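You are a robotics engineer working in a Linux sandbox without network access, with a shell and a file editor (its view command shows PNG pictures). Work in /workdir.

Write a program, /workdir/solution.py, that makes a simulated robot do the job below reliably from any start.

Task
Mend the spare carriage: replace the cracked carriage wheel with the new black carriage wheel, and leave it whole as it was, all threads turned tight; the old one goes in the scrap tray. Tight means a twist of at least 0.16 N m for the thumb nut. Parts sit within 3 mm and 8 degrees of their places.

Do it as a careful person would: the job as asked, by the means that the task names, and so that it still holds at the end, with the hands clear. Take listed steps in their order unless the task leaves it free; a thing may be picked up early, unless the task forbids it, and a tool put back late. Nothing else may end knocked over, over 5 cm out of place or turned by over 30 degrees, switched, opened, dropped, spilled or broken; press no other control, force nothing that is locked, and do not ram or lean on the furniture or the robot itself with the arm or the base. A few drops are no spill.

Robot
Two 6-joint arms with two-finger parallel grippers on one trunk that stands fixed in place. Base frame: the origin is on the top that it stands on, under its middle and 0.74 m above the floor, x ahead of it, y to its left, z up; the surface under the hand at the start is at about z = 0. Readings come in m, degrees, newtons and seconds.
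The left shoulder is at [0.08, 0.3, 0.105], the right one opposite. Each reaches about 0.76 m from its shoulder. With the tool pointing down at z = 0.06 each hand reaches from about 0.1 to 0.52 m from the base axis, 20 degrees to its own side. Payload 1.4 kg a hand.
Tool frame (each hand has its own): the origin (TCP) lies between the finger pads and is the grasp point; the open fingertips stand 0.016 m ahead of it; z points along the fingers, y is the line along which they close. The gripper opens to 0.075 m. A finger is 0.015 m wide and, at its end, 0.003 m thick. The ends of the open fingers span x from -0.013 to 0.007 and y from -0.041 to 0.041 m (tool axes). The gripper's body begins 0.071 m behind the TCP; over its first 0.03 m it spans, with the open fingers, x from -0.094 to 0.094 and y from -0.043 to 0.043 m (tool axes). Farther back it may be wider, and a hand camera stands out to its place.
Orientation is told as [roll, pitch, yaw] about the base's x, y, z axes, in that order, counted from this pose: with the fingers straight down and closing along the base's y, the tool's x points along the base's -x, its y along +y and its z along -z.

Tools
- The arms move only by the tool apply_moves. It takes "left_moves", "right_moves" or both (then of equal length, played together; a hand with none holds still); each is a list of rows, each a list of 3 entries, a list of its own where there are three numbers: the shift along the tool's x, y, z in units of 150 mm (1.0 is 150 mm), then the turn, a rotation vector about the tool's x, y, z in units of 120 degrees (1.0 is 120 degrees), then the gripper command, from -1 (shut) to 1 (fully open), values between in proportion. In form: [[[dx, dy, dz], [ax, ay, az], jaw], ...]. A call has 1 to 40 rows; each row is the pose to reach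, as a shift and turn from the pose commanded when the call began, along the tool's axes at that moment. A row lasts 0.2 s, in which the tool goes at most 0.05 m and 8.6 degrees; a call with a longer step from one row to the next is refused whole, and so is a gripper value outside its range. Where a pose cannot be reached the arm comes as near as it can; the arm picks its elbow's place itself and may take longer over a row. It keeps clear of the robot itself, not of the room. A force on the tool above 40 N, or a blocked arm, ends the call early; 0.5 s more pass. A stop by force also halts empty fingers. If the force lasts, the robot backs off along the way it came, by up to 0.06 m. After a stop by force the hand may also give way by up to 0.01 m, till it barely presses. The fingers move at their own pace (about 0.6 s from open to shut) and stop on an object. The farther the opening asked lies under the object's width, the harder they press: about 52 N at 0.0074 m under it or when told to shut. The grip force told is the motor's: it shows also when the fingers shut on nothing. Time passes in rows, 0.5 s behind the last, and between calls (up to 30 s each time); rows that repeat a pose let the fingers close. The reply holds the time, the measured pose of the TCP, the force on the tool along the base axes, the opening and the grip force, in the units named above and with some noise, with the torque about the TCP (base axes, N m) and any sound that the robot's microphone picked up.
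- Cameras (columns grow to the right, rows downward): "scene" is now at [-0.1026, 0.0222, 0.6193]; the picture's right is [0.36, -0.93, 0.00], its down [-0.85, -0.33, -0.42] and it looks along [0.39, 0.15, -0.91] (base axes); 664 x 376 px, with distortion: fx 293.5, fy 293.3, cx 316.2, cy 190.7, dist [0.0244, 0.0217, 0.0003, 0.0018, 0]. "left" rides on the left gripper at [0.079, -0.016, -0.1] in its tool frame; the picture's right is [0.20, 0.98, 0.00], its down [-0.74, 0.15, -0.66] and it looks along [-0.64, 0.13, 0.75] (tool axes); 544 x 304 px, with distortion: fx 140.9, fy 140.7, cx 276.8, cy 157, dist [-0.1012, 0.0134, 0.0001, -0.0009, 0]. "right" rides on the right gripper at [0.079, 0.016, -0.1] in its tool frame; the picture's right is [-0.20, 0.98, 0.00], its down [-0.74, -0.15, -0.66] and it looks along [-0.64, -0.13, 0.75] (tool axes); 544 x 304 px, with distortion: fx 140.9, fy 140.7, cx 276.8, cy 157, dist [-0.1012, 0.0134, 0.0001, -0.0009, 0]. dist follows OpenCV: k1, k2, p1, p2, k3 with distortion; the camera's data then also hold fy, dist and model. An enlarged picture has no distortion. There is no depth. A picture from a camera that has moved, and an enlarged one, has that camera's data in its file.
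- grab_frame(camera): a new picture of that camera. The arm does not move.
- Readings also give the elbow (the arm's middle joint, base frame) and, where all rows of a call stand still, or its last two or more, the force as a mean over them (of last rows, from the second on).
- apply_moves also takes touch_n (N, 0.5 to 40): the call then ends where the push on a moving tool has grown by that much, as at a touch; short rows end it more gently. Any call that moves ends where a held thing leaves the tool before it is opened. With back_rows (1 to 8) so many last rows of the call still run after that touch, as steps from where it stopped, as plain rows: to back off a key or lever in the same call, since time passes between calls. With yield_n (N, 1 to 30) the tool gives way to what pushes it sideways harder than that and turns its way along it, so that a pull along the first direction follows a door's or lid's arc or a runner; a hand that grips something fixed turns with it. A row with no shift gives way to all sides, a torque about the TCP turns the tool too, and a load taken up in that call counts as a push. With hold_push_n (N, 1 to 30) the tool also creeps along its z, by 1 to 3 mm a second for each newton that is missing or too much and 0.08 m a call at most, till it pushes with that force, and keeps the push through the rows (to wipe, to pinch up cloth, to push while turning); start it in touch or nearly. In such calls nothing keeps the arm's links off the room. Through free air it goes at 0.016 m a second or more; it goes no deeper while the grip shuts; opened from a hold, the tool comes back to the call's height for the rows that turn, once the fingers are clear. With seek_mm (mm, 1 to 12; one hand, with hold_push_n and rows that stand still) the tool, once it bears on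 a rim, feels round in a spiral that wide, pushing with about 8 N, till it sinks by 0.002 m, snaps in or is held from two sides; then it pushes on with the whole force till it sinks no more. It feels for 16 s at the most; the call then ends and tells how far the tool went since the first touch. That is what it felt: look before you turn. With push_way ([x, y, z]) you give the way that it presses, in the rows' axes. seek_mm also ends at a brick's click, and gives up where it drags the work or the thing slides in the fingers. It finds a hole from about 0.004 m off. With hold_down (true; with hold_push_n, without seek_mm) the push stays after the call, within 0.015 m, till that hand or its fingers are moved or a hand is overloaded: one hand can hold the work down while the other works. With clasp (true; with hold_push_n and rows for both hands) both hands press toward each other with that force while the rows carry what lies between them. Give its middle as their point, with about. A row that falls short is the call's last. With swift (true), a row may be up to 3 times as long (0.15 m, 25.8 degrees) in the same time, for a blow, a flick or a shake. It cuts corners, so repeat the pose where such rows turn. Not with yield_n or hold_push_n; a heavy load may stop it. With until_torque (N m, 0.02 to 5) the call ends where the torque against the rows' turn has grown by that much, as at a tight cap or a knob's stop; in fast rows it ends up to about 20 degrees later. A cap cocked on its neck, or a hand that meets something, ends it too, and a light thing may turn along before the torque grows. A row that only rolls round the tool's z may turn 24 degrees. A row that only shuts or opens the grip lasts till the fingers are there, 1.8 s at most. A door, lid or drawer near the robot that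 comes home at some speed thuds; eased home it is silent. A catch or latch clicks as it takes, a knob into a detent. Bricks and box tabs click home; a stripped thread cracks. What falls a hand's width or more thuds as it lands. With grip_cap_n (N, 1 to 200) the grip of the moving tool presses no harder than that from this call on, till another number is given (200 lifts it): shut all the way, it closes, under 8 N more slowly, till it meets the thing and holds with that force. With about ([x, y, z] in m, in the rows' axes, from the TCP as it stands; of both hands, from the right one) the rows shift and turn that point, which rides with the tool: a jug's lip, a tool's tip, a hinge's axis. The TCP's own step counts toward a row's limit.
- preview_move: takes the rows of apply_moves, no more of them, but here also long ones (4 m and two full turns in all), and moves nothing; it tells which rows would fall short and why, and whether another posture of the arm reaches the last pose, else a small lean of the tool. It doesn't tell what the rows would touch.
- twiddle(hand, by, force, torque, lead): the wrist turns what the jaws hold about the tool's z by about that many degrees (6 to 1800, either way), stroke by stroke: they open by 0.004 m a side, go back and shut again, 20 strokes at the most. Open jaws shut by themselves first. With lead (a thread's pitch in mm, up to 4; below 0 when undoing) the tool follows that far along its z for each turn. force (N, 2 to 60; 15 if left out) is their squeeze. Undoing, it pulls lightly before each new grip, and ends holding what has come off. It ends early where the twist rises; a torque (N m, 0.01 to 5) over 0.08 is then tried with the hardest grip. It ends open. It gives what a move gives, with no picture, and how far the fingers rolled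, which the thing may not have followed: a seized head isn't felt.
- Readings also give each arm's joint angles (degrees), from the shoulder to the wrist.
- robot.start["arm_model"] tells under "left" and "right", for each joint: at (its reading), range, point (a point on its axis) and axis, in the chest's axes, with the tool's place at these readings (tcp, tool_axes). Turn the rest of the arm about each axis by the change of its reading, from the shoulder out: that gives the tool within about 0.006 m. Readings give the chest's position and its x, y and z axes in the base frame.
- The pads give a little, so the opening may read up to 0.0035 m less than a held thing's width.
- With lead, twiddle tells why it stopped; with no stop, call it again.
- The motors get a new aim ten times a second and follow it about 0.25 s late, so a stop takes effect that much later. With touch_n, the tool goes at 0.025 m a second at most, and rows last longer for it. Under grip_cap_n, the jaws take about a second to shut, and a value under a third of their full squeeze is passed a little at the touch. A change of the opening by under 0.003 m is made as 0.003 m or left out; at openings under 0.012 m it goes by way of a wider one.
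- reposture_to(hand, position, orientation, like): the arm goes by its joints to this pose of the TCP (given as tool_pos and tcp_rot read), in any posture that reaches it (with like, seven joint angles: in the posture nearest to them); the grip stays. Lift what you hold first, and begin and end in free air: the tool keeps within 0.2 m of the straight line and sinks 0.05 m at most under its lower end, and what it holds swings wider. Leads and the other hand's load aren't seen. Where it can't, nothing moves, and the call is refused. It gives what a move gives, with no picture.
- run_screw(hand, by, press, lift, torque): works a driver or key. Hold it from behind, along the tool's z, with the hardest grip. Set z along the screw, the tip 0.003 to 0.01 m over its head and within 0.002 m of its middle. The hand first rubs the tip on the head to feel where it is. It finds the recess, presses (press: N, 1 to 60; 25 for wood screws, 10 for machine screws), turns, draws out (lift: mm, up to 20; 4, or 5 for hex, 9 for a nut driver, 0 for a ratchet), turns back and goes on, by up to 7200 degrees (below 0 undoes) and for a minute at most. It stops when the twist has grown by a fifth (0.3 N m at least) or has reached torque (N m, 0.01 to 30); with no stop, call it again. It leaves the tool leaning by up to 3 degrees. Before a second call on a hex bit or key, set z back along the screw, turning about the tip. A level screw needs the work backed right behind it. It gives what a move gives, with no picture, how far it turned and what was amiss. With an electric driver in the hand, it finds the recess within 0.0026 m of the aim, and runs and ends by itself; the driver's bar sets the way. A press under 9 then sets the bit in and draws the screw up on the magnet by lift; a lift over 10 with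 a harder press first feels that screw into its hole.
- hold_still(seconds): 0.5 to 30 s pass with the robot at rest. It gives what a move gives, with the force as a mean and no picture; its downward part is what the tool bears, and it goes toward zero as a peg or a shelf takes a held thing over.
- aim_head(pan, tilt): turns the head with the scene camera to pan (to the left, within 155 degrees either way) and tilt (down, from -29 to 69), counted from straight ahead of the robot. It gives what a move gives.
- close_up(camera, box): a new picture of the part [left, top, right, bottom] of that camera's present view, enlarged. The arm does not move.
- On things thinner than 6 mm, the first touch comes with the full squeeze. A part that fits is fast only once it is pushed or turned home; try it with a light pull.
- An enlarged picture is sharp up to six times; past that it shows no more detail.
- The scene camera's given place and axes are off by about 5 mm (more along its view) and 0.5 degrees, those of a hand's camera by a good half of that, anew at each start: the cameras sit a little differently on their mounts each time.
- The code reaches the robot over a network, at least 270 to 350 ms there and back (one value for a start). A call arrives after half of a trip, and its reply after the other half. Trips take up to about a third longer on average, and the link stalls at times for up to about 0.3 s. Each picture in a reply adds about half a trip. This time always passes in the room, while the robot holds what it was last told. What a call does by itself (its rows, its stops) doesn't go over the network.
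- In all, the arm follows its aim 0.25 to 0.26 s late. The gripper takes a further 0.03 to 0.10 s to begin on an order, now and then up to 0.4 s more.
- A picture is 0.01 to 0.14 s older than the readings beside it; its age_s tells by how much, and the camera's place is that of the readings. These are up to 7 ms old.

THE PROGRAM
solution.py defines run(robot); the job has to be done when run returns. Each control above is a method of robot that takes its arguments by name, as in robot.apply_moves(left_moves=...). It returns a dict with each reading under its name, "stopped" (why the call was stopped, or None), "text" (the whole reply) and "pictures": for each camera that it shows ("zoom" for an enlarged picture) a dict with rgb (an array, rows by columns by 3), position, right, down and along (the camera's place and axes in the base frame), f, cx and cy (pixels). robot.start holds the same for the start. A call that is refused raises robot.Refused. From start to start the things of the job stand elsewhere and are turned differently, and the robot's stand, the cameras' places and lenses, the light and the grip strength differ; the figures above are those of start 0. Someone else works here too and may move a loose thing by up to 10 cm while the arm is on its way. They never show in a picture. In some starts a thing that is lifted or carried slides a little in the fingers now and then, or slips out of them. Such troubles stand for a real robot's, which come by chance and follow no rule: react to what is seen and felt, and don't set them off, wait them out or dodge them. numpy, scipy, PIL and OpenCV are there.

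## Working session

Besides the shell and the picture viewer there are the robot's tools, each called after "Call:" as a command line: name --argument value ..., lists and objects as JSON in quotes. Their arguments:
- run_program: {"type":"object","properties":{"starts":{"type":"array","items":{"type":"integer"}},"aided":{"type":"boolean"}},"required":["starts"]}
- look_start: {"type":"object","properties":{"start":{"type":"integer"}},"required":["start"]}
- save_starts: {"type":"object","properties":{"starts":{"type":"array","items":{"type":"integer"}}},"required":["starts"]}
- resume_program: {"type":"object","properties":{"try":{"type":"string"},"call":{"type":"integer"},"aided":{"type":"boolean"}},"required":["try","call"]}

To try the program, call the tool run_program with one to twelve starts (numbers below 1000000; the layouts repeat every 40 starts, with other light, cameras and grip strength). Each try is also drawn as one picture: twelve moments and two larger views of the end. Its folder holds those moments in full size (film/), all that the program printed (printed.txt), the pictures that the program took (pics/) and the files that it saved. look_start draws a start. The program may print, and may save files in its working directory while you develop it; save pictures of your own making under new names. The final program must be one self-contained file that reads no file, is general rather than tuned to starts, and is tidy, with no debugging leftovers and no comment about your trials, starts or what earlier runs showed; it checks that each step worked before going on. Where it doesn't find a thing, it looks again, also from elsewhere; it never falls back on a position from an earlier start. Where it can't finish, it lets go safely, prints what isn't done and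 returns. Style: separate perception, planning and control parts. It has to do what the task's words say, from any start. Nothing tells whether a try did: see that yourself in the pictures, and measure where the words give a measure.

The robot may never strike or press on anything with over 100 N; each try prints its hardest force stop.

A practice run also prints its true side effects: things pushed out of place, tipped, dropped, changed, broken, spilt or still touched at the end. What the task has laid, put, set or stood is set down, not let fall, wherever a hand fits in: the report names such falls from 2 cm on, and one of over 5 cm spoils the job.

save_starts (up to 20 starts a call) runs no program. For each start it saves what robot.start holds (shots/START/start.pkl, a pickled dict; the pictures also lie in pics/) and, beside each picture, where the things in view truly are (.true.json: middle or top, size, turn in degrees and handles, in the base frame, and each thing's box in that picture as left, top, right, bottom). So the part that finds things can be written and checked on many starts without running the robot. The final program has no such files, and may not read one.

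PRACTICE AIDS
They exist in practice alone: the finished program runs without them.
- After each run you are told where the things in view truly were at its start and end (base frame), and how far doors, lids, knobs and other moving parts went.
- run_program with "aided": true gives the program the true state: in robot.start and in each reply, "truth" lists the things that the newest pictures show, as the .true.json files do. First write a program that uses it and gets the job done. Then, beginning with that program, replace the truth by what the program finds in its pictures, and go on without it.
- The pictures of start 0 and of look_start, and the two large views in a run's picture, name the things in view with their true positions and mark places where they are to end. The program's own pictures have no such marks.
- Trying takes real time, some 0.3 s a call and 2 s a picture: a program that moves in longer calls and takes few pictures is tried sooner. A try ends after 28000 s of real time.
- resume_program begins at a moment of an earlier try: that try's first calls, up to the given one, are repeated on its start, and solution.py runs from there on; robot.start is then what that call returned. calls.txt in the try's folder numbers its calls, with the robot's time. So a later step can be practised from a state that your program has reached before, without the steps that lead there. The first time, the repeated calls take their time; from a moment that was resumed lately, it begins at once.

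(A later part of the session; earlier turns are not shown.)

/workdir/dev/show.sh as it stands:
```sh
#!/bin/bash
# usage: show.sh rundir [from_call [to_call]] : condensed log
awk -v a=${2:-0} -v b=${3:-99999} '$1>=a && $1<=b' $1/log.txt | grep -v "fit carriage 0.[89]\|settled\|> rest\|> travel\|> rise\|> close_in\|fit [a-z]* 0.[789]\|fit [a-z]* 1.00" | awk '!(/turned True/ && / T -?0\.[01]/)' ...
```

```bash
cd /workdir; dev/show.sh runs/018_start63 178 290 | cut -c1-230 | grep -v "fit thumbnutX" | head -120
```

```text
 179 421.5 height 86.0 read 85.6
 179 421.5 pulled True tool [300.1 93.9 87.6 h-115 t10.5] F [1.5, -0.1, -2.8] T 0.05 o 27.0
 180 424.3 > set_down left [250.0 470.0 0.0 h42 t0.0] table
 181 427.9 !! STOP apply_moves stopped in row 8 (left hand): the held thing left the tool; the commanded pose is now the measured one
 181 427.9 !! TROUBLE stopped in row 8 (left hand): the held thing left the tool; the commanded pose is now the measured one
 181 427.9 > recover left
 183 430.2 > recover right
 183 430.2 > remove thumb nut(lost 7.5)
 183 430.2 > look_for left thumb nut(lost 7.5) 0.06 [244.0 183.0 130.0 h147 t0.0]
 188 436.6 fit thumbnut 0.13 6 d [-0. 0. -0.2] [-0. -0.2 0. ] sd [0.4 0.4 0.4] [1.9 1.3 0. ]
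 188 436.6 lift None believed 7.5
 188 436.6 on post? False
 193 436.6 seek thumb nut [227.1 193.8 90.4] 0.06 -> None TRUTH []
 193 436.6 looked thumb nut(lost 7.5) [227.1 193.8 90.4 h61 t1.1]
 197 447.1 examine thumb nut [165. 69. 0.] 0.31 19 [156.8 70.4 0.0 h0 t0.0]
 200 449.9 examine thumb nut [162. 69. 0.] 0.26 16 [156.7 71.2 0.0 h0 t0.0]
 201 449.9 examine thumb nut [282. 369. 0.] 1.00 18 [286.5 352.8 0.0 h0 t0.0]
 204 453.6 examine thumb nut [165. 69. 0.] 0.27 17 [160.8 67.7 0.0 h-0 t0.0]
 204 453.6 > look_for left thumb nut(lost 7.5) 0.1 [244.8 203.0 130.0 h-153 t0.0]
 207 459.0 fit thumbnut 0.05 3 d [0. 0. 0.9] [-0.1 0.1 0. ] sd [0.4 0.4 0.9] [1.8 1.9 0. ]
 207 459.0 lift None believed 7.5
 207 459.0 on post? False
 212 459.0 seek thumb nut [227.1 193.8 90.4] 0.1 -> None TRUTH []
 212 459.0 looked thumb nut(lost 7.5) [227.1 193.8 90.4 h61 t1.1]
 212 459.0 > look_for left thumb nut(lost 7.5) 0.1 [311.8 162.9 131.8 h105 t15.0]
 215 468.9 fit thumbnut 0.06 4 d [0.1 0. 6.1] [-0.1 0.1 0. ] sd [0.4 0.4 0.5] [2. 1.9 0. ]
 215 468.9 lift None believed 7.5
 215 468.9 on post? False
 220 468.9 seek thumb nut [313.6 156.5 0. ] 0.1 -> None TRUTH []
 220 468.9 looked thumb nut(lost 7.5) [227.1 193.8 90.4 h61 t1.1]
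 220 468.9 > look_for left thumb nut(lost 7.5) 0.035 [173.3 50.8 110.0 h114 t0.0]
 226 478.8 seek thumb nut [165. 69. 0.] 0.035 -> (array([162.6, 64.7, 16. ]), [-0.64, 0.77, -0.0]) TRUTH []
 226 478.8 looked thumb nut(astray 7.5) [167.1 59.3 16.0 h38 t90.0]
 226 478.8 > take left thumb nut(astray 7.5) T(cost 11.0 lean -50 end [249.9 431.2 1.3 h94 t10.0])
 228 486.1 follow True [162.1 63.5 15.4] [-0.65, 0.76, 0.02]
 230 488.5 follow True [163.3 61.8 16.1] [-0.65, 0.76, 0.02]
 231 490.6 !! TEXT left hand out of reach, approached as far as the arm can: row 3 (row 3: the arm would meet the robot's body; short by 0.007 m and 0
 232 490.6 fit thumbnut 0.69 43 d [-0.2 -1. -0.1] [-0.6 0.2 -0. ] sd [0.4 0.2 0.5] [1.1 1.3 0. ]
 232 490.6 follow True [164.1 62.4 16.3] [-0.66, 0.75, 0.02]
 234 493.4 !! TEXT left hand out of reach, approached as far as the arm can: row 2 (row 2: the arm would meet the robot's body; short by 0.006 m and 0
 235 493.4 fit thumbnut 0.69 43 d [ 0.7 0.2 -0.1] [ 0.1 -0.5 -0. ] sd [0.5 0.2 0.5] [1.2 1.5 0. ]
 235 493.4 follow True [164. 62.2 15.6] [-0.65, 0.76, 0.03]
 237 496.7 !! TEXT left hand out of reach, approached as far as the arm can: row 4 (row 4: the arm would meet the robot's body; short by 0.016 m and 2
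 238 496.7 fit thumbnut 0.68 42 d [ 0.8 -0.7 -1.1] [-3.2 -4.2 -0. ] sd [0.3 0.2 0.5] [0.9 1.2 0. ]
 238 496.7 follow True [165. 61.5 15.4] [-0.69, 0.71, 0.1]
 242 503.1 fit thumbnut 0.56 25 d [-0.3 0.3 -0.7] [-0.4 -1.1 -0. ] sd [0.3 0.2 0.7] [0.9 1.3 0. ]
 243 503.1 fit thumbnut 0.57 25 d [ 0.1 0. -0.6] [-1.1 -2.5 0. ] sd [0.4 0.3 0.8] [1.3 1.4 0. ]
 244 506.9 > set_down left [249.9 431.2 1.3 h94 t10.0] table
 246 514.4 hold [9.3 -0.2 14.8 h-179 t53.9] part [-242.4 151.4 45.8 h140 t14.7] o 27.0 F [-2.6, -2.6, -0.4]
 251 528.1 !! TROUBLE something is in the way of the thumb nut
 251 528.1 > recover left
 253 531.9 !! TEXT left hand out of reach, approached as far as the arm can: row 10 (row 10: joint 4 at its end (1 is at the shoulder); short by 0.004
 253 531.9 > recover right
 253 531.9 > remove thumb nut(hand 7.5)
 253 531.9 > set_down left [-91.7 130.3 1.8 h169 t14.0] table
 258 552.7 hold [9.1 -0.1 14.3 h-179 t54.6] part [-271.8 -307.8 43.9 h-146 t15.7] o 27.0 F [1.7, 1.6, -0.2]
 263 566.7 !! TROUBLE something is in the way of the thumb nut
 263 566.7 > recover left
 265 570.5 > recover right
 265 570.5 > remove thumb nut(hand 7.5)
 265 570.5 > set_down left [171.8 530.1 1.9 h4 t15.0] table
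 266 580.3 !! TEXT left hand out of reach, approached as far as the arm can: row 40 (row 40: joint 4 at its end (1 is at the shoulder); short by 0.009
 266 580.3 !! TROUBLE a pose is out of reach
 266 580.3 > recover left
 267 581.4 > recover right
 267 581.4 > remove thumb nut(hand 7.5)
 267 581.4 > set_down left [171.8 530.1 1.9 h4 t15.0] table
 270 585.1 hold [9.3 -0.1 14.7 h-179 t55.1] part [-365.3 165.3 42.0 h49 t17.2] o 27.0 F [-3.3, -3.6, -0.8]
 275 594.2 released [172.2 530.4 5.9 h4 t15.4] tool [177.3 534.0 23.9 h-174 t39.9] F [2.1, 3.3, 6.1] T 0.28 o 46.7
 277 596.1 fit thumbnut 0.45 28 d [ 2.8 -0.4 5.2] [-0.2 -0.1 0. ] sd [0.4 0.4 1.1] [1.3 1.4 0. ]
 278 596.1 fit thumbnut 0.39 24 d [ 2.5 -0.2 3.6] [0.1 0.1 0. ] sd [0.4 0.5 1.9] [1.5 1.5 0. ]
 278 596.1 > look_for left thumb nut(lost 7.5) 0.06 [181.2 499.4 106.6 h-71 t30.0]
 285 604.0 seek thumb nut [170.3 530.2 0. ] 0.06 -> (array([170.2, 532.1, 9.1]), [0.03, -0.02, 1.0]) TRUTH []
 285 604.0 looked thumb nut(table 7.5) [170.0 532.3 0.0 h-4 t0.0]
 285 604.0 > remove top plate(carriage 0.0)
 285 604.0 > take left top plate(carriage 0.0) T(cost 1.8 lean 15 end [170.0 10.0 0.0 h-69 t0.0])
```

```bash
cd /workdir; dev/show.sh runs/018_start67 112 150 | cut -c1-200 | grep -v "fit thumbnutX" | head -60; echo ......;  dev/show.sh runs/018_start67 452 570 | cut -c1-200 | grep -v "fit thumbnutX" | grep -E ">|seek|TROUBLE|looked|released" | head -70
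```

```text
 113 260.1 swung None tool [448.9 234.0 76.5 h81 t0.4] F [5.6, -0.5, 0.2] T 0.07 o 46.8
 115 266.9 swung None tool [450.2 233.5 77.7 h81 t0.2] F [5.3, -0.6, 1.2] T 0.02 o 46.8
 117 273.7 swung None tool [449.2 233.3 78.7 h81 t0.1] F [6.7, -1.2, 1.0] T 0.04 o 47.2
 119 273.7 lift 6.878 believed 7.115
 121 280.5 swung None tool [449.2 233.6 79.1 h81 t0.3] F [4.6, -0.6, 1.5] T 0.04 o 46.4
 123 280.5 lift 7.247 believed 7.219
 124 283.6 !! TROUBLE the thumb nut is not gripped
 124 283.6 > recover left
 126 286.6 > recover right
 126 286.6 > remove thumb nut(lost 7.0)
 126 286.6 > look_for left thumb nut(lost 7.0) 0.06 [444.2 234.3 131.8 h170 t15.0]
 129 289.7 lift 7.828 believed 7.044
 129 289.7 on post? True
 129 289.7 looked thumb nut(carriage 7.0) [450.7 233.2 60.0 h-45 t0.0]
 129 289.7 > unscrew left thumb nut(carriage 7.0) S0/-100..80
 135 304.1 turned True tool [452.4 231.6 78.4 h123 t0.5] F [-5.9, -0.9, 0.7] T -0.56 o 28.5
 136 306.2 swung None tool [450.3 235.8 78.5 h81 t0.3] F [7.0, -1.9, 1.7] T 0.05 o 46.8
 139 314.3 height 78.6 read 79.2
 141 317.1 height 85.7 read 85.1
 141 317.1 pulled True tool [452.4 231.6 83.4 h-100 t0.9] F [-0.9, 0.0, -2.6] T 0.01 o 28.1
 142 320.1 > set_down left [370.0 410.0 0.0 h20 t0.0] table
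 144 325.2 hold [-0.6 0.1 17.7 h180 t1.2] part [-146.5 120.7 43.3 h64 t0.4] o 28.1 F [0.6, -0.7, 0.9]
 149 335.4 released [370.8 410.7 -2.3 h20 t0.3] tool [371.0 410.7 15.1 h-160 t0.7] F [-1.5, 0.3, 1.9] T -0.06 o 47.2
......
 457 1005.0 > fit_on left [450.3 233.7 53.0 h-10 t0.0]
 458 1009.2 !! TROUBLE stopped in row 14 (left hand): the held thing left the tool; the commanded pose is now the measured one
 458 1009.2 > recover left
 460 1011.6 > recover right
 460 1011.6 > install thumb nut(lost 7.5)
 460 1011.6 > look_for left thumb nut(lost 7.5) 0.06 [444.2 226.3 131.8 h-145 t15.0]
 470 1016.9 seek thumb nut [449.6 230. 90.5] 0.06 -> (array([477.5, 283.5, 15.9]), [0.95, 0.3, -0.01]) TRUTH []
 470 1016.9 looked thumb nut(astray 7.5) [470.8 281.4 16.0 h80 t89.2]
 470 1016.9 > take left thumb nut(astray 7.5) T(cost 17.9 lean 90 end [304.7 348.9 8.8 h11 t50.0])
 480 1043.8 > set_down left [304.7 348.9 8.8 h11 t50.0] table
 488 1062.0 released [308.5 347.9 8.3 h11 t49.6] tool [306.7 346.7 21.9 h-169 t40.0] F [0.1, -0.4, 0.0] T 0.04 o 46.8
 489 1063.6 > look_for left thumb nut(lost 7.5) 0.06 [338.1 321.0 105.0 h131 t10.0]
 496 1069.2 seek thumb nut [313.8 348.9 0. ] 0.06 -> None TRUTH []
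 496 1069.2 looked thumb nut(lost 7.5) [313.8 348.9 0.0 h11 t0.0]
 500 1079.8 > look_for left thumb nut(lost 7.5) 0.03 [343.7 354.3 105.0 h-169 t10.0]
 506 1085.5 seek thumb nut [307.3 347.3 0. ] 0.03 -> None TRUTH []
 506 1085.5 looked thumb nut(lost 7.5) [313.8 348.9 0.0 h11 t0.0]
 510 1095.6 > look_for left thumb nut(lost 7.5) 0.03 [317.2 385.9 105.0 h-108 t10.0]
 516 1101.4 seek thumb nut [305.6 350.8 0. ] 0.03 -> None TRUTH []
 516 1101.4 looked thumb nut(lost 7.5) [313.8 348.9 0.0 h11 t0.0]
 520 1112.0 > look_for left thumb nut(lost 7.5) 0.03 [330.4 314.5 105.0 h130 t10.0]
 526 1117.4 seek thumb nut [306.6 343. 0. ] 0.03 -> None TRUTH []
 526 1117.4 looked thumb nut(lost 7.5) [313.8 348.9 0.0 h11 t0.0]
 526 1117.4 > look_for left thumb nut(lost 7.5) 0.1 [350.2 356.0 105.0 h-169 t10.0]
 532 1125.0 seek thumb nut [313.8 348.9 0. ] 0.1 -> None TRUTH []
 532 1125.0 looked thumb nut(lost 7.5) [313.8 348.9 0.0 h11 t0.0]
 532 1125.0 > look_for left thumb nut(lost 7.5) 0.035 [318.0 383.1 105.0 h-109 t10.0]
 538 1132.7 seek thumb nut [306. 348. 0.] 0.035 -> None TRUTH []
 538 1132.7 looked thumb nut(lost 7.5) [313.8 348.9 0.0 h11 t0.0]
 538 1132.7 > look_for left thumb nut(lost 7.5) 0.035 [322.8 410.0 105.0 h149 t10.0]
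 544 1141.6 seek thumb nut [291. 429. 0.] 0.035 -> None TRUTH []
 544 1141.6 looked thumb nut(lost 7.5) [313.8 348.9 0.0 h11 t0.0]
 544 1141.6 > look_for left thumb nut(lost 7.5) 0.1 [381.6 224.0 131.8 h167 t15.0]
 552 1149.2 seek thumb nut [388. 222.5 0. ] 0.1 -> None TRUTH []
 552 1149.2 looked thumb nut(lost 7.5) [313.8 348.9 0.0 h11 t0.0]
 552 1149.2 > look_for left thumb nut(lost 7.5) 0.06 [560.2 408.9 106.6 h-120 t30.0]
 558 1159.6 seek thumb nut [576.6 437.2 0. ] 0.06 -> None TRUTH []
 558 1159.6 looked thumb nut(lost 7.5) [313.8 348.9 0.0 h11 t0.0]
 562 1171.5 > look_for left thumb nut(lost 7.5) 0.03 [329.8 318.1 105.0 h131 t10.0]
 568 1176.9 seek thumb nut [305.6 346.2 0. ] 0.03 -> (array([303.9, 348.1, 10.6]), [0.02, -0.03, 1.0]) TRUTH []
 568 1176.9 looked thumb nut(table 7.5) [303.8 348.3 0.0 h1 t0.0]
 568 1176.9 > take left thumb nut(table 7.5) T(cost 0.0 lean 0 end [450.8 232.2 53.0 h-10 t0.0])
```

```bash
cd /workdir; grep -E "^ *(49[0-9]|50[0-9]|51[0-6]|56[2-9]|57[0-9]) " runs/018_start67/log.txt | cut -c1-170 | head -70; ls runs/018_start67/f04[9]* runs/018_start67/f050* runs/018_start67/f056*; sed -n '/def quality/,/^    def [a-z_]*(self/p;/def weakest_side/,/^$/p' src/c_fit.py
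```

```text
 493 1069.2      fit thumbnutX 0.55 34 q0.55 d [ 0.3  1.7 -0.9] [ 7.1 -1.1 -0.2] sd [1.6 2.1 2.3] [2.1 7.5 7.6]
 494 1069.2      fit thumbnutX 0.59 33 q0.56 d [-1.7 -0.4 -0.7] [-0.5  5.2 -2.8] sd [2.4 1.3 3.4] [4.8 5.4 7.3]
 495 1069.2      fit thumbnutX 0.69 43 q0.52 d [-0.2  0.8  0.1] [ 2.5 -0.  -0.8] sd [0.7 1.1 3.1] [ 4.6  2.5 13.7]
 496 1069.2      fit thumbnutX 0.64 36 q0.55 d [-0.4  0.5 -0.9] [ 3.1 -0.1 -4.4] sd [1.  2.3 3. ] [5.  5.4 9.2]
 496 1069.2      seek thumb nut [313.8 348.9   0. ] 0.06 -> None TRUTH []
 496 1069.2    looked thumb nut(lost 7.5) [313.8 348.9 0.0 h11 t0.0]
 496 1069.2    > rest left
 496 1069.2      > travel left [327.8 291.5 339.5 h172 t47.4] 0.075
 497 1078.1    > rest right
 500 1079.8    examine thumb nut [306. 348.   0.] 1.00 62 [307.3 347.3 0.0 h0 t0.0]
 500 1079.8    > rest right
 500 1079.8    > look_for left thumb nut(lost 7.5) 0.03 [343.7 354.3 105.0 h-169 t10.0]
 500 1079.8      > travel left [343.7 354.3 105.0 h-169 t10.0] 0.075
 503 1085.5      fit thumbnutX 0.24 15 q0.24 d [ 0.5  0.5 -0.3] [ 2.1 -1.1  0.4] sd [1.8 1.3 3.3] [ 5.2  7.6 10.1]
 504 1085.5      fit thumbnutX 0.25 17 q0.25 d [-0.1 -0.4 -0.7] [-1.7  0.2  4.7] sd [2.5 0.6 1.9] [1.  9.6 1.8]
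 505 1085.5      fit thumbnutX 0.19 12 q0.19 d [-1.3 -0.7 -0.3] [-2.9  4.8 -0.3] sd [1.4 2.2 2.4] [8.4 5.  2. ]
 506 1085.5      fit thumbnutX 0.32 20 q0.32 d [-0.9 -2.9  0.1] [-8.1  3.8 -3.3] sd [2.1 1.4 2.7] [ 6.   8.1 11.5]
 506 1085.5      seek thumb nut [307.3 347.3   0. ] 0.03 -> None TRUTH []
 506 1085.5    looked thumb nut(lost 7.5) [313.8 348.9 0.0 h11 t0.0]
 506 1085.5    > rest left
 506 1085.5      > travel left [327.8 291.5 339.5 h172 t47.4] 0.075
 507 1093.9    > rest right
 510 1095.6    examine thumb nut [303. 351.   0.] 1.00 62 [305.6 350.8 0.0 h0 t0.0]
 510 1095.6    > rest right
 510 1095.6    > look_for left thumb nut(lost 7.5) 0.03 [317.2 385.9 105.0 h-108 t10.0]
 510 1095.6      > travel left [317.2 385.9 105.0 h-108 t10.0] 0.075
 513 1101.4      fit thumbnutX 0.17 11 q0.17 d [-0.6  0.1  0.5] [0.6 1.  2.9] sd [1.3 2.3 3.8] [8.5 4.9 1.6]
 514 1101.4      fit thumbnutX 0.20 13 q0.20 d [-0.3 -0.3 -0. ] [-0.4 -0.4 -0.5] sd [2.3 1.5 2.7] [4.8 8.5 1.9]
 515 1101.4      fit thumbnutX 0.18 11 q0.18 d [-0.4  0.5  0.3] [0.1 2.  1.4] sd [1.  2.2 3.7] [ 8.9  3.4 10.7]
 516 1101.4      fit thumbnutX 0.16 14 q0.16 d [0.1 0.3 0.9] [1.2 0.9 0. ] sd [0.3 1.  2.7] [ 5.1  2.  20. ]
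 516 1101.4      seek thumb nut [305.6 350.8   0. ] 0.03 -> None TRUTH []
 516 1101.4    looked thumb nut(lost 7.5) [313.8 348.9 0.0 h11 t0.0]
 516 1101.4    > rest left
 516 1101.4      > travel left [327.8 291.5 339.5 h172 t47.4] 0.075
 562 1171.5    examine thumb nut [306. 345.   0.] 1.00 62 [305.6 346.2 0.0 h0 t0.0]
 562 1171.5    > rest right
 562 1171.5    > look_for left thumb nut(lost 7.5) 0.03 [329.8 318.1 105.0 h131 t10.0]
 562 1171.5      > travel left [329.8 318.1 105.0 h131 t10.0] 0.075
 565 1176.9      fit thumbnutX 0.76 47 q0.68 d [ 0.3 -0.2 -0.2] [ 0.1 -1.1  1.4] sd [0.6 0.6 3.2] [ 2.5  1.8 12.4]
 566 1176.9      fit thumbnutX 0.49 40 q0.49 d [ 0.1 -0.1  0.3] [-0.2 -0.2 -0.6] sd [0.5 0.5 2.2] [ 2.3  2.1 18.8]
 567 1176.9      fit thumbnutX 0.53 33 q0.53 d [ 1.7 -3.1 -0.6] [-10.6  -5.7   2.5] sd [1.9 0.9 2.4] [4.4 7.1 8.2]
 568 1176.9      fit thumbnutX 0.47 29 q0.47 d [ 0.  -3.  -0.2] [-9.4  0.6 -0.7] sd [1.6 1.7 2.8] [4.  7.6 8.9]
 568 1176.9      seek thumb nut [305.6 346.2   0. ] 0.03 -> (array([303.9, 348.1,  10.6]), [0.02, -0.03, 1.0]) TRUTH []
 568 1176.9    looked thumb nut(table 7.5) [303.8 348.3 0.0 h1 t0.0]
 568 1176.9    > rest right
 568 1176.9    > take left thumb nut(table 7.5) T(cost 0.0 lean 0 end [450.8 232.2 53.0 h-10 t0.0])
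 568 1176.9      > close_in left thumb nut(table 7.5) [0.0 0.0 20.0 h180 t0.0] [303.8 348.3 0.0 h11 t0.0]
 568 1176.9        > travel left [303.8 348.3 60.0 h-169 t0.0] 0.047
 570 1184.7        fit thumbnut 0.95 59 d [0.5 0.7 0.4] [-0.1 -0.3 -0. ] sd [0.4 0.3 0.7] [1.1 1.1 0. ]
 572 1186.8        fit thumbnut 0.98 61 d [-1.1 -0.6  0.2] [-0.  -0.4  0. ] sd [0.3 0.2 0.4] [0.9 0.8 0. ]
 573 1191.9        settled [2.  1.2 0.1] [ 0.1 -0.6 -0.2] sag [ 0.1 -0.1 -0.3 -0.1 -0.   0. ]
 574 1191.9        fit thumbnut 0.92 57 d [ 1.2 -0.5 -0.3] [ 0.1 -0.4 -0. ] sd [0.3 0.2 0.3] [0.8 0.7 0. ]
 575 1196.2        settled [2.4 0.9 0.8] [-0.  -0.3 -0.2] sag [ 0.1 -0.1 -0.2 -0.1 -0.   0.1]
 576 1196.2        fit thumbnut 0.92 57 d [ 0.5 -0.5 -0.3] [ 0.4 -0.6 -0. ] sd [0.3 0.2 0.3] [0.8 0.7 0. ]
 577 1200.5        settled [ 1.1  0.7 -0.2] [ 0.1 -0.2  0.1] sag [ 0.2 -0.2 -0.1 -0.  -0.   0.1]
 579 1202.3      fit thumbnut 0.93 39 d [-0.   0.2 -0.1] [ 0.2 -0.8 -0. ] sd [0.4 0.2 0.5] [0.7 0.8 0. ]
runs/018_start67/f0493_thumbnutX.jpg
runs/018_start67/f0494_thumbnutX.jpg
runs/018_start67/f0495_thumbnutX.jpg
runs/018_start67/f0496_thumbnutX.jpg
runs/018_start67/f0500_scene.jpg
runs/018_start67/f0503_thumbnutX.jpg
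runs/018_start67/f0504_thumbnutX.jpg
runs/018_start67/f0505_thumbnutX.jpg
runs/018_start67/f0506_thumbnutX.jpg
runs/018_start67/f0562_scene.jpg
runs/018_start67/f0565_thumbnutX.jpg
runs/018_start67/f0566_thumbnutX.jpg
runs/018_start67/f0567_thumbnutX.jpg
runs/018_start67/f0568_thumbnutX.jpg
    def weakest_side(merits, normals):
        """The mean merit of the edge samples on the side of a model where that is least."""
        weights = np.maximum(circle_points(1.0, 0.0, np.radians(np.arange(0, 360, 45)))[:, :2] @ normals.T, 0.0) ** 4
        return ((weights @ merits + 0.5).T / (weights.sum(1) + 1.0)).min(-1)

    def quality(self):
        """The share of edges met, held down where one side of the model is not met or much of it is hidden."""
        if self.count < 10:
            return 0.0
        rows = self.samples(self.pose)
        pixels, normals = self.in_picture(rows, self.pose)
        met = self.nearest_edges(rows, pixels, normals, 2)[1] > 0.3
        return min(self.share, self.weakest_side(met, normals) + 0.25,
                   self.count / (0.7 * len(self.samples(self.pose, with_hidden=True))))

    def solve(self, reach=0, turns=(0.0,), scales=(1.0,)):
```

```bash
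cd /workdir; cat src/c_fit.py; sed -n 1,135p src/b_models.py
```

```text
# ======================================================================
# Perception: fitting models to pictures
# ======================================================================

class Picture:
    """A picture with its camera. 'pose' is the camera's place as the robot reads it."""

    def __init__(self, shot):
        self.rgb = cv2.GaussianBlur(np.asarray(shot["rgb"], np.float32), (0, 0), 0.7)
        self.height, self.width = self.rgb.shape[:2]
        self.focal, self.centre = float(shot["f"]), np.array([shot["cx"], shot["cy"]], float)
        axes = np.array([shot["right"], shot["down"], shot["along"]], float).T
        self.pose = frame(Rotation.from_matrix(axes).as_matrix(), shot["position"])
        self.distortion = np.array(shot.get("dist", np.zeros(5)), float)
        self.floor = 0.06 * float(np.percentile(self.rgb, 80)) + 2.0

    def logs(self, rgb):
        return np.log(rgb + self.floor)

    def soft_logs(self):
        return cv2.GaussianBlur(self.logs(self.rgb), (0, 0), 1.6)

    def project(self, points):
        """Pixels of points given in the camera's frame."""
        flat = points[..., :2] / np.maximum(points[..., 2:], 0.01)
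        if self.distortion.any():
            squared = np.minimum((flat ** 2).sum(-1, keepdims=True), 6.0)
            flat = flat * (1 + self.distortion[0] * squared + self.distortion[1] * squared ** 2)
        return flat * self.focal + self.centre

    def rays(self, pixels):
        """Directions of pixels in the camera's frame."""
        matrix = np.array([[self.focal, 0, self.centre[0]], [0, self.focal, self.centre[1]], [0, 0, 1]])
        flat = cv2.undistortPoints(np.array(pixels, float).reshape(-1, 1, 2), matrix, self.distortion)[:, 0]
        return np.c_[flat, np.ones(len(flat))]

    def inside(self, pixels, margin=0):
        return ((pixels >= margin) & (pixels <= (self.width - 1 - margin, self.height - 1 - margin))).all(-1)

    def colours(self, pixels):
        pixels = np.asarray(pixels, np.float32)
        return cv2.remap(self.rgb, pixels[..., 0], pixels[..., 1], cv2.INTER_LINEAR, borderMode=cv2.BORDER_REPLICATE)

    def paint(self, canvas, model, values):
        """Fill the outlines of a model that is given in the camera's frame."""
        for (piece, at), value in zip(model, values):
            if len(piece.hull):
                points = moved(at, piece.hull)
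                if points[:, 2].max() > 0.02:
                    pixels = np.clip(self.project(points), -8000, 8000).round().astype(np.int32)
                    cv2.fillConvexPoly(canvas, cv2.convexHull(pixels), value)
        return canvas

    def outline(self, model):
        return self.paint(np.zeros((self.height, self.width), np.uint8), model, itertools.repeat(1))


def spread(metres, degrees):
    """How far off a guessed pose may be, along and about its own three axes."""
    return np.r_[np.broadcast_to(metres, 3), np.radians(np.broadcast_to(degrees, 3))]


class Fit:
    """Fits a model's edges to a picture. Poses lead from the model to the camera.

    'cover' is a model, in the camera's frame, of what stands in front.
    """

    def __init__(self, picture, model, guess, doubt, cover=()):
        self.picture, self.model, self.guess, self.doubt = picture, model, guess, doubt
        self.covered = picture.outline(cover)
        self.pose, self.share, self.count, self.covariance = guess, 0.0, 0, np.diag(doubt ** 2)

    def samples(self, pose, with_hidden=False):
        """The model's edge samples that show at this pose."""
        eye = inverse(pose)[:3, 3]
        from_above = moved(inverse(self.model[0][1]), eye)[2] > 0
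        model, rows, layers = self.model if from_above else self.model[::-1], [], []
        for layer, (piece, at) in enumerate(model, 1):
            edges = piece.edges(moved(inverse(at), eye))
            rows.append(np.c_[moved(at, edges[:, :3]), edges[:, 3:6] @ at[:3, :3].T, edges[:, 6]])
            layers.append(np.full(len(edges), layer))
        rows, layers = np.vstack(rows), np.concatenate(layers)
        picture = self.picture
        canvas = picture.paint(np.zeros_like(self.covered), placed(model, pose), itertools.count(1))
        if not with_hidden:
            canvas[self.covered > 0] = 255
        canvas = cv2.dilate(canvas, np.ones((7, 7), np.uint8))
        points = moved(pose, rows[:, :3])
        pixels = picture.project(points)
        within = picture.inside(pixels, 3)
        u, v = np.clip(pixels, 0, (picture.width - 1, picture.height - 1)).astype(int).T
        return rows[(points[:, 2] > 0.03) & np.where(within, canvas[v, u] <= layers, with_hidden)]

    def in_picture(self, rows, pose):
        """Pixels and outward normals of edge samples."""
        pixels = self.picture.project(moved(pose, rows[:, :3]))
        along = unit(self.picture.project(moved(pose, rows[:, :3] + 1e-4 * rows[:, 3:6])) - pixels)
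        return pixels, np.c_[-along[:, 1], along[:, 0]]

    @staticmethod
    def agreement(kinds, step):
        """How well a step in log colour suits each kind of edge (1: fully)."""
        signed = np.einsum("n...c,nc->n...", step, CONTRAST_WEIGHTS[kinds])
        unsigned = np.abs(step).max(-1) / CONTRASTS["any"][1]
        return np.where((kinds == ANY).reshape((-1,) + (1,) * (signed.ndim - 1)), unsigned, signed)

    def merits(self, rows, pixels, normals):
        """How well edge samples suit the picture when they lie at each of several sets of pixels."""
        picture, sides, shown = self.picture, [], True
        for offset in (-3.0 * normals, 3.0 * normals):
            spots = (pixels + offset[:, None]).round().astype(int)
            u, v = np.clip(spots[..., 0], 0, picture.width - 1), np.clip(spots[..., 1], 0, picture.height - 1)
            shown = shown & (u == spots[..., 0]) & (v == spots[..., 1]) & (self.covered[v, u] == 0)
            sides.append(picture.soft_logs[v, u])
        merit = np.clip(self.agreement(rows[:, 6].astype(int), sides[0] - sides[1]), -0.5, 1.0)
        return np.where(shown, merit, 0.15)

    @staticmethod
    def weakest_side(merits, normals):
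        """The mean merit of the edge samples on the side of a model where that is least."""
        weights = np.maximum(circle_points(1.0, 0.0, np.radians(np.arange(0, 360, 45)))[:, :2] @ normals.T, 0.0) ** 4
        return ((weights @ merits + 0.5).T / (weights.sum(1) + 1.0)).min(-1)

    def search(self, reach, turns, scales, keep=3):
        """The best poses among those that show the model up to 'reach' pixels elsewhere."""
        steps = np.arange(-reach, reach + 1, 2 if reach < 50 else 3).astype(int)
        shifts = np.stack(np.meshgrid(steps, steps), -1).reshape(-1, 2)
        found = []
        for turn, scale in itertools.product(turns, scales):
            pose = frame(self.guess[:3, :3], self.guess[:3, 3] * scale) @ spin("z", turn)
            rows = self.samples(pose, with_hidden=True)
            rows = rows[::max(1, len(rows) // 130)]
            if len(rows) < 8:
                continue
            pixels, normals = self.in_picture(rows, pose)
            score, middle = self.merits(rows, pixels[:, None] + shifts, normals).mean(0), pixels.mean(0)
            for _ in range(keep):
                best = int(np.argmax(score))
                before, after = unit(self.picture.rays([middle, middle + shifts[best]]))
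                found.append((score[best], from_twist(np.r_[0, 0, 0, np.cross(before, after)]) @ pose))
                score[np.abs(shifts - shifts[best]).max(1) < 9] = -9.0
        return [pose for _, pose in sorted(found, key=lambda item: -item[0])[:keep]]

    def slide(self, shifts):
        """Move the guess by the shift, along its own axes, that suits best; gives the score there."""
        rows = self.samples(self.guess, with_hidden=True)
        rows = rows[::max(1, len(rows) // 30)]
        points = moved(self.guess, rows[:, :3])[:, None] + shifts @ self.guess[:3, :3].T
        normals = self.in_picture(rows, self.guess)[1]
        merits = self.merits(rows, self.picture.project(points), normals)
        score = merits.mean(0) + self.weakest_side(merits, normals)
        self.guess = self.guess @ shift(*shifts[np.argmax(score)])
        return score.max()

    def nearest_edges(self, rows, pixels, normals, reach):
        """For each sample, how far along its normal the most likely edge lies, and its merit."""
        offsets = np.arange(-reach - 3.0, reach + 3.01, 0.5)
        profile = self.picture.colours(pixels[:, None] + offsets[None, :, None] * normals[:, None])
        logs = self.picture.logs(profile)
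        slope = np.linalg.norm(profile[:, 2:] - profile[:, :-2], axis=-1)[:, 3:-3]
        merit = self.agreement(rows[:, 6].astype(int), logs[:, :-8] - logs[:, 8:])[:, 1:-1]
        before, here, after = slope[:, :-2], slope[:, 1:-1], slope[:, 2:]
        offsets = offsets[5:-5]
        merit = np.where((here >= before) & (here > after), np.clip(merit, 0, 1.5), 0.0)
        best = np.argmax(merit * np.exp(-0.5 * (offsets / reach) ** 2), 1)
        pick = np.arange(len(rows)), best
        bend = np.minimum(before[pick] - 2 * here[pick] + after[pick], -1e-6)
        fine = np.clip(0.25 * (before[pick] - after[pick]) / bend, -0.25, 0.25)
        return offsets[best] + fine, np.minimum(merit[pick], 1.0)

    def refine(self, pose, reaches=(9, 6, 4, 3, 2)):
        """Draw the model onto the picture's edges; gives (share of edges met, their number, pose, covariance)."""
        prior, grain = np.diag(self.doubt ** -2.0), max(1.0, 0.25 * MM * self.picture.focal / max(pose[2, 3], 0.05))
        for reach in np.maximum(reaches, round(2 * grain)):
            rows = self.samples(pose)
            if len(rows) < 10:
                return 0.0, 0, pose, np.diag(self.doubt ** 2)
            pixels, normals = self.in_picture(rows, pose)
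            offsets, merit = self.nearest_edges(rows, pixels, normals, reach)
            targets = pixels + offsets[:, None] * normals
            for _ in range(4):
                points = moved(pose, rows[:, :3])
                miss = ((targets - self.picture.project(points)) * normals).sum(1)
                across = -(normals * points[:, :2]).sum(1) / points[:, 2]
                pull = (np.c_[normals, across] * (self.picture.focal / points[:, 2:])) @ pose[:3, :3]
                slopes = np.c_[pull, np.cross(rows[:, :3], pull)]
                weights = np.where(merit > 0.25, merit, 0.0) / (1 + (miss / (0.35 * reach)) ** 2) ** 2 / 1.5
                normal_matrix = slopes.T @ (weights[:, None] * slopes) + prior
                off_guess = to_twist(inverse(self.guess) @ pose)
                pose = pose @ from_twist(np.linalg.solve(normal_matrix, slopes.T @ (weights * miss) - prior @ off_guess))
        met = (merit > 0.3) & (np.abs(miss) < 1.3 * grain)
        return float(met.mean()), int(met.sum()), pose, np.linalg.inv(normal_matrix)

    def quality(self):
        """The share of edges met, held down where one side of the model is not met or much of it is hidden."""
        if self.count < 10:
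            return 0.0
        rows = self.samples(self.pose)
        pixels, normals = self.in_picture(rows, self.pose)
        met = self.nearest_edges(rows, pixels, normals, 2)[1] > 0.3
        return min(self.share, self.weakest_side(met, normals) + 0.25,
                   self.count / (0.7 * len(self.samples(self.pose, with_hidden=True))))

    def solve(self, reach=0, turns=(0.0,), scales=(1.0,)):
        starts = [self.guess] + (self.search(reach, turns, scales) if reach else [])
        self.share, self.count, self.pose, self.covariance = max(
            (self.refine(start) for start in starts), key=lambda result: result[0] * result[1])
        return self


# ======================================================================
# Models of the things
# ======================================================================
# A model is a list of pieces, from the lowest up. A piece hides what lies
# under it and shows edges. Each edge says how its inside differs from its
# outside: weights on log red, green and blue, and the step that counts fully.

CONTRASTS = {
    "steel": ((0.0, 0.0, 1.0), 0.45),
    "dark": ((-0.3, -0.4, -0.3), 0.45),
    "light": ((0.3, 0.4, 0.3), 0.35),
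    "brass": ((0.6, 0.4, -1.0), 0.5),
    "blue": ((-1.0, 0.0, 1.0), 0.5),
    "red": ((1.0, -1.0, 0.0), 0.4),
    "not red": ((-1.0, 1.0, 0.0), 0.4),
    "grey": ((-1.0, 0.0, 1.0), 0.25),
    "any": ((0.0, 0.0, 0.0), 0.3),
}
CONTRAST_NAMES = list(CONTRASTS)
CONTRAST_WEIGHTS = np.array([np.array(w) / step for w, step in CONTRASTS.values()], np.float32)
ANY = CONTRAST_NAMES.index("any")

# The carriage's frame: x runs from the single post to the pair, z = 0 is the table.
POSTS = np.array([[-40.0, 0.0], [36.0, 52.0], [36.0, -52.0]]) * MM
POST_TOP, POST_SHOULDER, PITCH = 65 * MM, 60.5 * MM, 1.25 * MM
NEST_HALF = np.array([81.0, 94.0]) * MM
WHEEL_SEAT, SPACER_SEAT, TOP_PLATE_SEAT, NUT_SEAT = 20 * MM, 32 * MM, 44 * MM, 53 * MM
NUT_TRAVEL = POST_SHOULDER - NUT_SEAT
NUT_HEIGHT, WHEEL_HEIGHT, SPACER_HEIGHT = 14 * MM, 12 * MM, 12 * MM
TOP_PLATE_THICKNESS, BLOCK_TOP, BLOCK_MIDDLE = 8 * MM, 28 * MM, 32 * MM
TRAY_HALF, TRAY_RIM, TRAY_FLOOR = np.array([65.0, 55.0]) * MM, 30 * MM, 4 * MM
FINGERTIP, BACK_OF_HAND, LINK_RADIUS, ELBOW_RADIUS = 16 * MM, (-0.044, 0.0, -0.11), 0.05, 0.08


def edge_rows(points, tangents, contrast):
    """Edge samples as rows: point, tangent (inside on its left), contrast."""
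    return np.c_[points, unit(tangents), np.full(len(points), CONTRAST_NAMES.index(contrast))]


def circle_points(radius, z, angles, centre=(0.0, 0.0)):
    return np.c_[centre[0] + radius * np.cos(angles), centre[1] + radius * np.sin(angles),
                 np.full(len(angles), z)]


def circle(radius, z, contrast, centre=(0.0, 0.0), count=24, start=0.0, sweep=2 * np.pi):
    angles = start + (np.arange(count) + 0.5) / max(count, 1) * sweep
    tangents = np.sign(sweep) * np.c_[-np.sin(angles), np.cos(angles), np.zeros(count)]
    return edge_rows(circle_points(radius, z, angles, centre), tangents, contrast)


def line(a, b, contrast, spacing=4 * MM):
    a, b = np.array(a, float), np.array(b, float)
    count = max(1, int(round(np.linalg.norm(b - a) / spacing)))
    shares = (np.arange(count)[:, None] + 0.5) / count
    return edge_rows(a + shares * (b - a), np.tile(b - a, (count, 1)), contrast)


def rectangle(x0, x1, y0, y1):
    return np.array([[x0, y0], [x1, y0], [x1, y1], [x0, y1]])


class Piece:
    """A convex piece with edges that look the same from everywhere."""

    def __init__(self, hull=(), edges=()):
        self.hull = np.array(hull, float).reshape(-1, 3)
        self.fixed = np.vstack([np.zeros((0, 7)), *edges])

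    def edges(self, eye):
        return self.fixed


class Drum(Piece):
    """A cylinder along z, with edges on its top and under it; its outline depends on where it is seen from.

    Seen at a slope below 'glare', an end mirrors its surroundings and only its near rim shows.
    Chamfers of the size 'bevel' lie beyond its ends; they show only from the side.
    """

    def __init__(self, radius, z0, z1, contrast=None, edges=(), count=40, under=(), glare=0.0, bevel=0.0):
        angles = np.linspace(0, 2 * np.pi, 20, endpoint=False)
        super().__init__(np.vstack([circle_points(radius, z, angles) for z in (z0, z1)]), edges)
        self.radius, self.z0, self.z1, self.contrast = radius, z0, z1, contrast
        self.count, self.under, self.glare, self.bevel = count, under, glare, bevel

    def edges(self, eye):
        aside = np.hypot(eye[0], eye[1])
        rows = [self.fixed if eye[2] > self.z1 + 0.15 * aside else self.fixed[:0]]
        rows += self.under if eye[2] < self.z0 - 0.15 * aside else []
        if self.contrast is not None:
            toward, half = np.arctan2(eye[1], eye[0]), np.arccos(min(1.0, self.radius / max(aside, 1e-9)))
            extra = self.bevel * max(0.0, 1.0 - abs(eye[2] - (self.z0 + self.z1) / 2) / max(aside, 1e-9))
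            for z, start, way in ((self.z1 + extra, toward + half, 1), (self.z0 - extra, toward - half, -1)):
                beyond = way * (eye[2] - z)
                sweep = way * (2 * (np.pi - half) if beyond > self.glare * aside else -2 * half)
                rows.append(circle(self.radius, z, "any" if 0 < beyond < self.glare * aside else self.contrast,
                                   count=round(self.count * abs(sweep) / (2 * np.pi)), start=start, sweep=sweep))
            if half > 0.1:
                low, high = (circle_points(self.radius, z, np.array([toward - half, toward + half]))
                             for z in (self.z0, self.z1))
                rows += [line(high[0], low[0], self.contrast, 3 * MM), line(low[1], high[1], self.contrast, 3 * MM)]
        return np.vstack(rows)


class Slab(Piece):
    """An upright prism; shows the top edge of a side that faces away, else the bottom edge."""

    def __init__(self, corners, z0, z1, contrast=None, sides=None, edges=(), spacing=4 * MM):
        super().__init__([[*c, z] for c in corners for z in (z0, z1)], edges)
        if sides is None:
            sides = [(a + (b - a) * 0.06, b - (b - a) * 0.06) for a, b in zip(corners, np.roll(corners, -1, 0))]
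        self.sides = [(np.array(a), np.array(b), *(line([*a, z], [*b, z], contrast, spacing) for z in (z0, z1)))
                      for a, b in (sides if contrast else [])]

    def edges(self, eye):
        rows = [self.fixed]
        for a, b, bottom, top in self.sides:
            faces_eye = (b - a)[1] * (eye[0] - a[0]) - (b - a)[0] * (eye[1] - a[1]) > 0
            rows.append(bottom if faces_eye else top)
        return np.vstack(rows)


def placed(model, pose):
    """A model is a list of (piece, pose); this gives it at another pose."""
    return [(piece, pose @ at) for piece, at in model]


def model_of(*pieces):
    return [(piece, np.eye(4)) for piece in pieces]


def masked(model):
    """The same shape, only to hide things."""
    return [(Piece(piece.hull), at) for piece, at in model]
```

```bash
cd /workdir; r=runs/018_start67; python3 dev/mont.py 4 0.6 $r/f0493_thumbnutX.jpg $r/f0495_thumbnutX.jpg $r/f0503_thumbnutX.jpg $r/f0513_thumbnutX.jpg $r/f0523_thumbnutX.jpg $r/f0529_thumbnutX.jpg $r/f0535_thumbnutX.jpg $r/f0565_thumbnutX.jpg; python3 dev/picof.py $r 492 502 512 522 534 564; cat dev/picof.py dev/mont.py
```

```text
runs/018_start67/pics/544_zoom.png runs/018_start67/pics/554_zoom.png runs/018_start67/pics/564_zoom.png runs/018_start67/pics/574_zoom.png runs/018_start67/pics/586_zoom.png runs/018_start67/pics/617_zoom.png
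"""picof.py rundir call... : the picture files of close_up calls"""
import sys,glob,re
d=sys.argv[1]; calls=[int(l.split()[0]) for l in open(d+'/calls.txt') if 'close_up' in l]
z=sorted(glob.glob(d+'/pics/*_zoom.png'),key=lambda p:int(re.search(r'(\d+)_zoom',p).group(1)))
assert len(z)==len(calls),(len(z),len(calls))
print(*[z[calls.index(int(c))] for c in sys.argv[2:]])
import cv2,numpy as np,sys
def mont(files,cols=2,out='/tmp/m.png',scale=1.0):
    ims=[cv2.imread(x) if isinstance(x,str) else x for x in files]
    if scale!=1: ims=[cv2.resize(i,None,fx=scale,fy=scale,interpolation=cv2.INTER_AREA if scale<1 else cv2.INTER_CUBIC) for i in ims]
    h=max(i.shape[0] for i in ims);w=max(i.shape[1] for i in ims)
    rows=-(-len(ims)//cols)
    M=np.zeros((rows*h,cols*w,3),np.uint8)
    for k,i in enumerate(ims):
        M[k//cols*h:k//cols*h+i.shape[0],k%cols*w:k%cols*w+i.shape[1]]=i
        if isinstance(files[k],str): cv2.putText(M,files[k].split('/')[-1][:12],(k%cols*w+3,k//cols*h+12),0,0.4,(0,255,0),1)
    cv2.imwrite(out,M)
if __name__=='__main__':
    mont(sys.argv[3:],int(sys.argv[1]),scale=float(sys.argv[2]))
```

View /tmp/m.png

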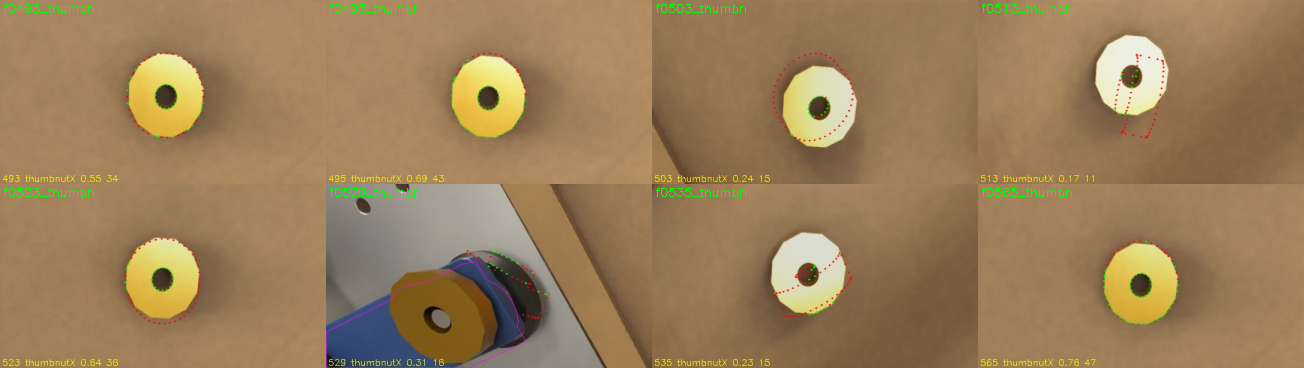

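```bash
cd /workdir; grep -E "^ *(64[3-9]|6[5-9][0-9]) " runs/018_start67/log.txt | cut -c1-170 | grep -v "> rest\|> travel" | head -50; r=runs/018_start67; python3 dev/mont.py 4 0.6 $(ls $r/f064[3-9]* $r/f06[5-9]* | head -12); echo; for d in runs/01[2-8]_*; do echo -n "$d: "; grep "fit thumbnut " $d/log.txt | awk '{s=$5; if (s<0.7) n++; t++} END {print n+0"/"t}'; done
```

```text
 643 1377.6  > install  thumb nut(table 7.5)
 643 1377.6    > take left thumb nut(table 7.5) T(cost 0.0 lean 0 end [377.1 159.6 53.0 h-9 t0.0])
 643 1377.6      > close_in left thumb nut(table 7.5) [0.0 0.0 20.0 h180 t0.0] [272.0 431.6 0.0 h32 t0.0]
 643 1377.6          > rise left 0.02209 0.005
 647 1385.7        fit thumbnut 0.00 0 d [0. 0. 0.] [0. 0. 0.] sd [15. 15.  4.] [1.5 1.5 0. ]
 647 1385.7  !! TROUBLE the thumb nut is not where it was
 647 1385.7  > recover left
 647 1385.7  > recover right
 647 1385.7  > install  thumb nut(lost 7.5)
 647 1385.7    > look_for left thumb nut(lost 7.5) 0.06 [303.5 451.2 105.0 h-148 t10.0]
 650 1388.8      fit thumbnutX 0.00 0 q0.00 d [0. 0. 0.] [0. 0. 0.] sd [10. 10.  4.] [10. 10. 20.]
 651 1388.8      fit thumbnutX 0.00 0 q0.00 d [0. 0. 0.] [0. 0. 0.] sd [10. 10.  4.] [10. 10. 20.]
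 652 1388.8      fit thumbnutX 0.00 0 q0.00 d [0. 0. 0.] [0. 0. 0.] sd [10. 10.  4.] [10. 10. 20.]
 653 1388.8      fit thumbnutX 0.00 0 q0.00 d [0. 0. 0.] [0. 0. 0.] sd [10. 10.  4.] [10. 10. 20.]
 653 1388.8      seek thumb nut [272.  431.6   0. ] 0.06 -> None TRUTH []
 653 1388.8    looked thumb nut(lost 7.5) [272.0 431.6 0.0 h32 t0.0]
 657 1399.3    examine thumb nut [198. 384.   0.] 1.00 62 [191.5 383.1 0.0 h0 t0.0]
 657 1399.3    > look_for left thumb nut(lost 7.5) 0.03 [190.0 420.1 105.0 h-88 t10.0]
 660 1405.7      fit thumbnutX 0.26 16 q0.26 d [ 1.1 -2.   0.2] [-6.5 -3.3  0.8] sd [2.2 1.7 3.2] [ 6.2  8.3 12.3]
 661 1405.7      fit thumbnutX 0.20 12 q0.20 d [-0.1 -0.8 -0.2] [-3.1 -0.   5.3] sd [2.6 1.1 2.8] [1.2 9.7 2.1]
 662 1405.7      fit thumbnutX 0.18 11 q0.18 d [-1.8 -1.1  0.5] [-6.4  3.4  2.4] sd [2.2 1.7 3.4] [5.  8.4 1.5]
 663 1405.7      fit thumbnutX 0.17 10 q0.17 d [ 0.  -1.5 -0.3] [-3.6 -2.3  3.9] sd [2.3 1.7 3.5] [4.8 8.5 3.1]
 663 1405.7      seek thumb nut [191.5 383.1   0. ] 0.03 -> None TRUTH []
 663 1405.7    looked thumb nut(lost 7.5) [272.0 431.6 0.0 h32 t0.0]
 667 1416.3    examine thumb nut [195. 390.   0.] 0.98 47 [189.7 386.6 0.0 h0 t0.0]
 667 1416.3    > look_for left thumb nut(lost 7.5) 0.03 [222.9 370.2 105.0 h154 t10.0]
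 670 1422.1      fit thumbnutX 0.22 13 q0.22 d [-1.5  0.3 -0.9] [-0.1  5.4  1.1] sd [1.  2.5 3. ] [9.7 1.  2.4]
 671 1422.1      fit thumbnutX 0.18 11 q0.18 d [-0.4 -1.2 -0.5] [-4.9  2.8 -2.2] sd [2.3 1.4 2.6] [4.8 8.4 1.4]
 672 1422.1      fit thumbnutX 0.20 12 q0.20 d [-0.9  0.2 -0. ] [ 1.5  2.4 -1.9] sd [1.6 2.2 2.6] [8.3 5.1 2.7]
 673 1422.1      fit thumbnutX 0.18 11 q0.18 d [1.2 2.2 0.5] [ 7.6 -1.9  5.7] sd [2.  2.3 3.3] [7.2 8.7 9.1]
 673 1422.1      seek thumb nut [189.7 386.6   0. ] 0.03 -> None TRUTH []
 673 1422.1    looked thumb nut(lost 7.5) [272.0 431.6 0.0 h32 t0.0]
 677 1432.7    examine thumb nut [198. 378.   0.] 1.00 58 [191.2 378.8 0.0 h0 t0.0]
 677 1432.7    > look_for left thumb nut(lost 7.5) 0.03 [223.0 397.9 105.0 h-149 t10.0]
 680 1438.5      fit thumbnutX 0.52 32 q0.51 d [ 1.  -0.3 -1. ] [-1.7 -4.   1.8] sd [1.7 1.2 2.2] [7.2 5.2 8.7]
 681 1438.5      fit thumbnutX 0.56 35 q0.53 d [ 1.7 -0.3 -0.8] [-0.4 -5.9  2.4] sd [0.7 2.  1.6] [8.8 2.9 9.1]
 682 1438.5      fit thumbnutX 0.61 38 q0.54 d [ 0.3  0.1 -0.2] [ 0.2  0.  -0.2] sd [0.5 0.2 1.7] [ 1.4  2.2 19.8]
 683 1438.5      fit thumbnutX 0.42 37 q0.42 d [ 0.5 -0.1  0.7] [ 0.1 -0.9  3.1] sd [0.4 0.3 2.9] [ 1.1  1.7 15.9]
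 683 1438.5      seek thumb nut [191.2 378.8   0. ] 0.03 -> None TRUTH []
 683 1438.5    looked thumb nut(lost 7.5) [272.0 431.6 0.0 h32 t0.0]
 683 1438.5    > look_for left thumb nut(lost 7.5) 0.1 [270.8 468.6 105.0 h-88 t10.0]
 686 1446.0      fit thumbnutX 0.82 51 q0.82 d [-0.8 -0.3 -0.6] [-1.   0.6  4.5] sd [1.6 0.4 3.3] [ 1.6  1.5 10.6]
 687 1446.0      fit thumbnutX 0.50 31 q0.50 d [-0.2 -0.1 -1. ] [ 1.6 -2.7  3.6] sd [1.9 1.4 3.4] [3.8 2.7 4.4]
 688 1446.0      fit thumbnutX 0.89 55 q0.89 d [-1.9 -4.  -1.1] [-16.3   6.1   5.1] sd [0.9 2.6 3.4] [2.3 3.1 4. ]
 689 1446.0      fit thumbnutX 0.55 34 q0.55 d [-0.3 -0.4 -0.3] [ 1.  -0.6 -0.2] sd [1.9 1.2 0.9] [4.6 7.6 9. ]
 689 1446.0      seek thumb nut [272.  431.6   0. ] 0.1 -> (array([188.1, 385.6,  13. ]), [0.03, -0.02, 1.0]) TRUTH []
 689 1446.0    looked thumb nut(table 7.5) [187.8 385.7 0.0 h-114 t0.0]
 689 1446.0    > take left thumb nut(table 7.5) T(cost 0.3 lean 0 end [377.1 159.6 53.0 h-9 t0.0])
 689 1446.0      > close_in left thumb nut(table 7.5) [0.0 0.0 20.0 h180 t0.0] [187.8 385.7 0.0 h-26 t0.0]
 691 1456.0        fit thumbnut 1.00 62 d [-0.5 -0.5  0.8] [0.1 0.1 0. ] sd [0.2 0.4 0.7] [1.1 1.1 0. ]

runs/012_start3: 0/42
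runs/013_start3: 0/91
runs/014_start40: 0/33
runs/014_start42: 1/34
runs/014_start44: 0/
runs/014_start47: 2/36
runs/015_start62: 1/6
runs/015_start70: 0/
runs/015_start84: 0/27
runs/015_start87: 1/70
runs/016_start102: 0/63
runs/016_start110: 0/55
runs/016_start124: 0/23
runs/016_start43: 1/62
runs/017_start1: 2/36
runs/017_start11: 0/28
runs/017_start12: 4/53
runs/017_start14: 3/17
runs/018_start41: 0/58
runs/018_start53: 0/64
runs/018_start59: 0/64
runs/018_start63: 10/78
runs/018_start64: 1/66
runs/018_start67: 4/76
runs/018_start71: 0/25
runs/018_start82: 0/62
```

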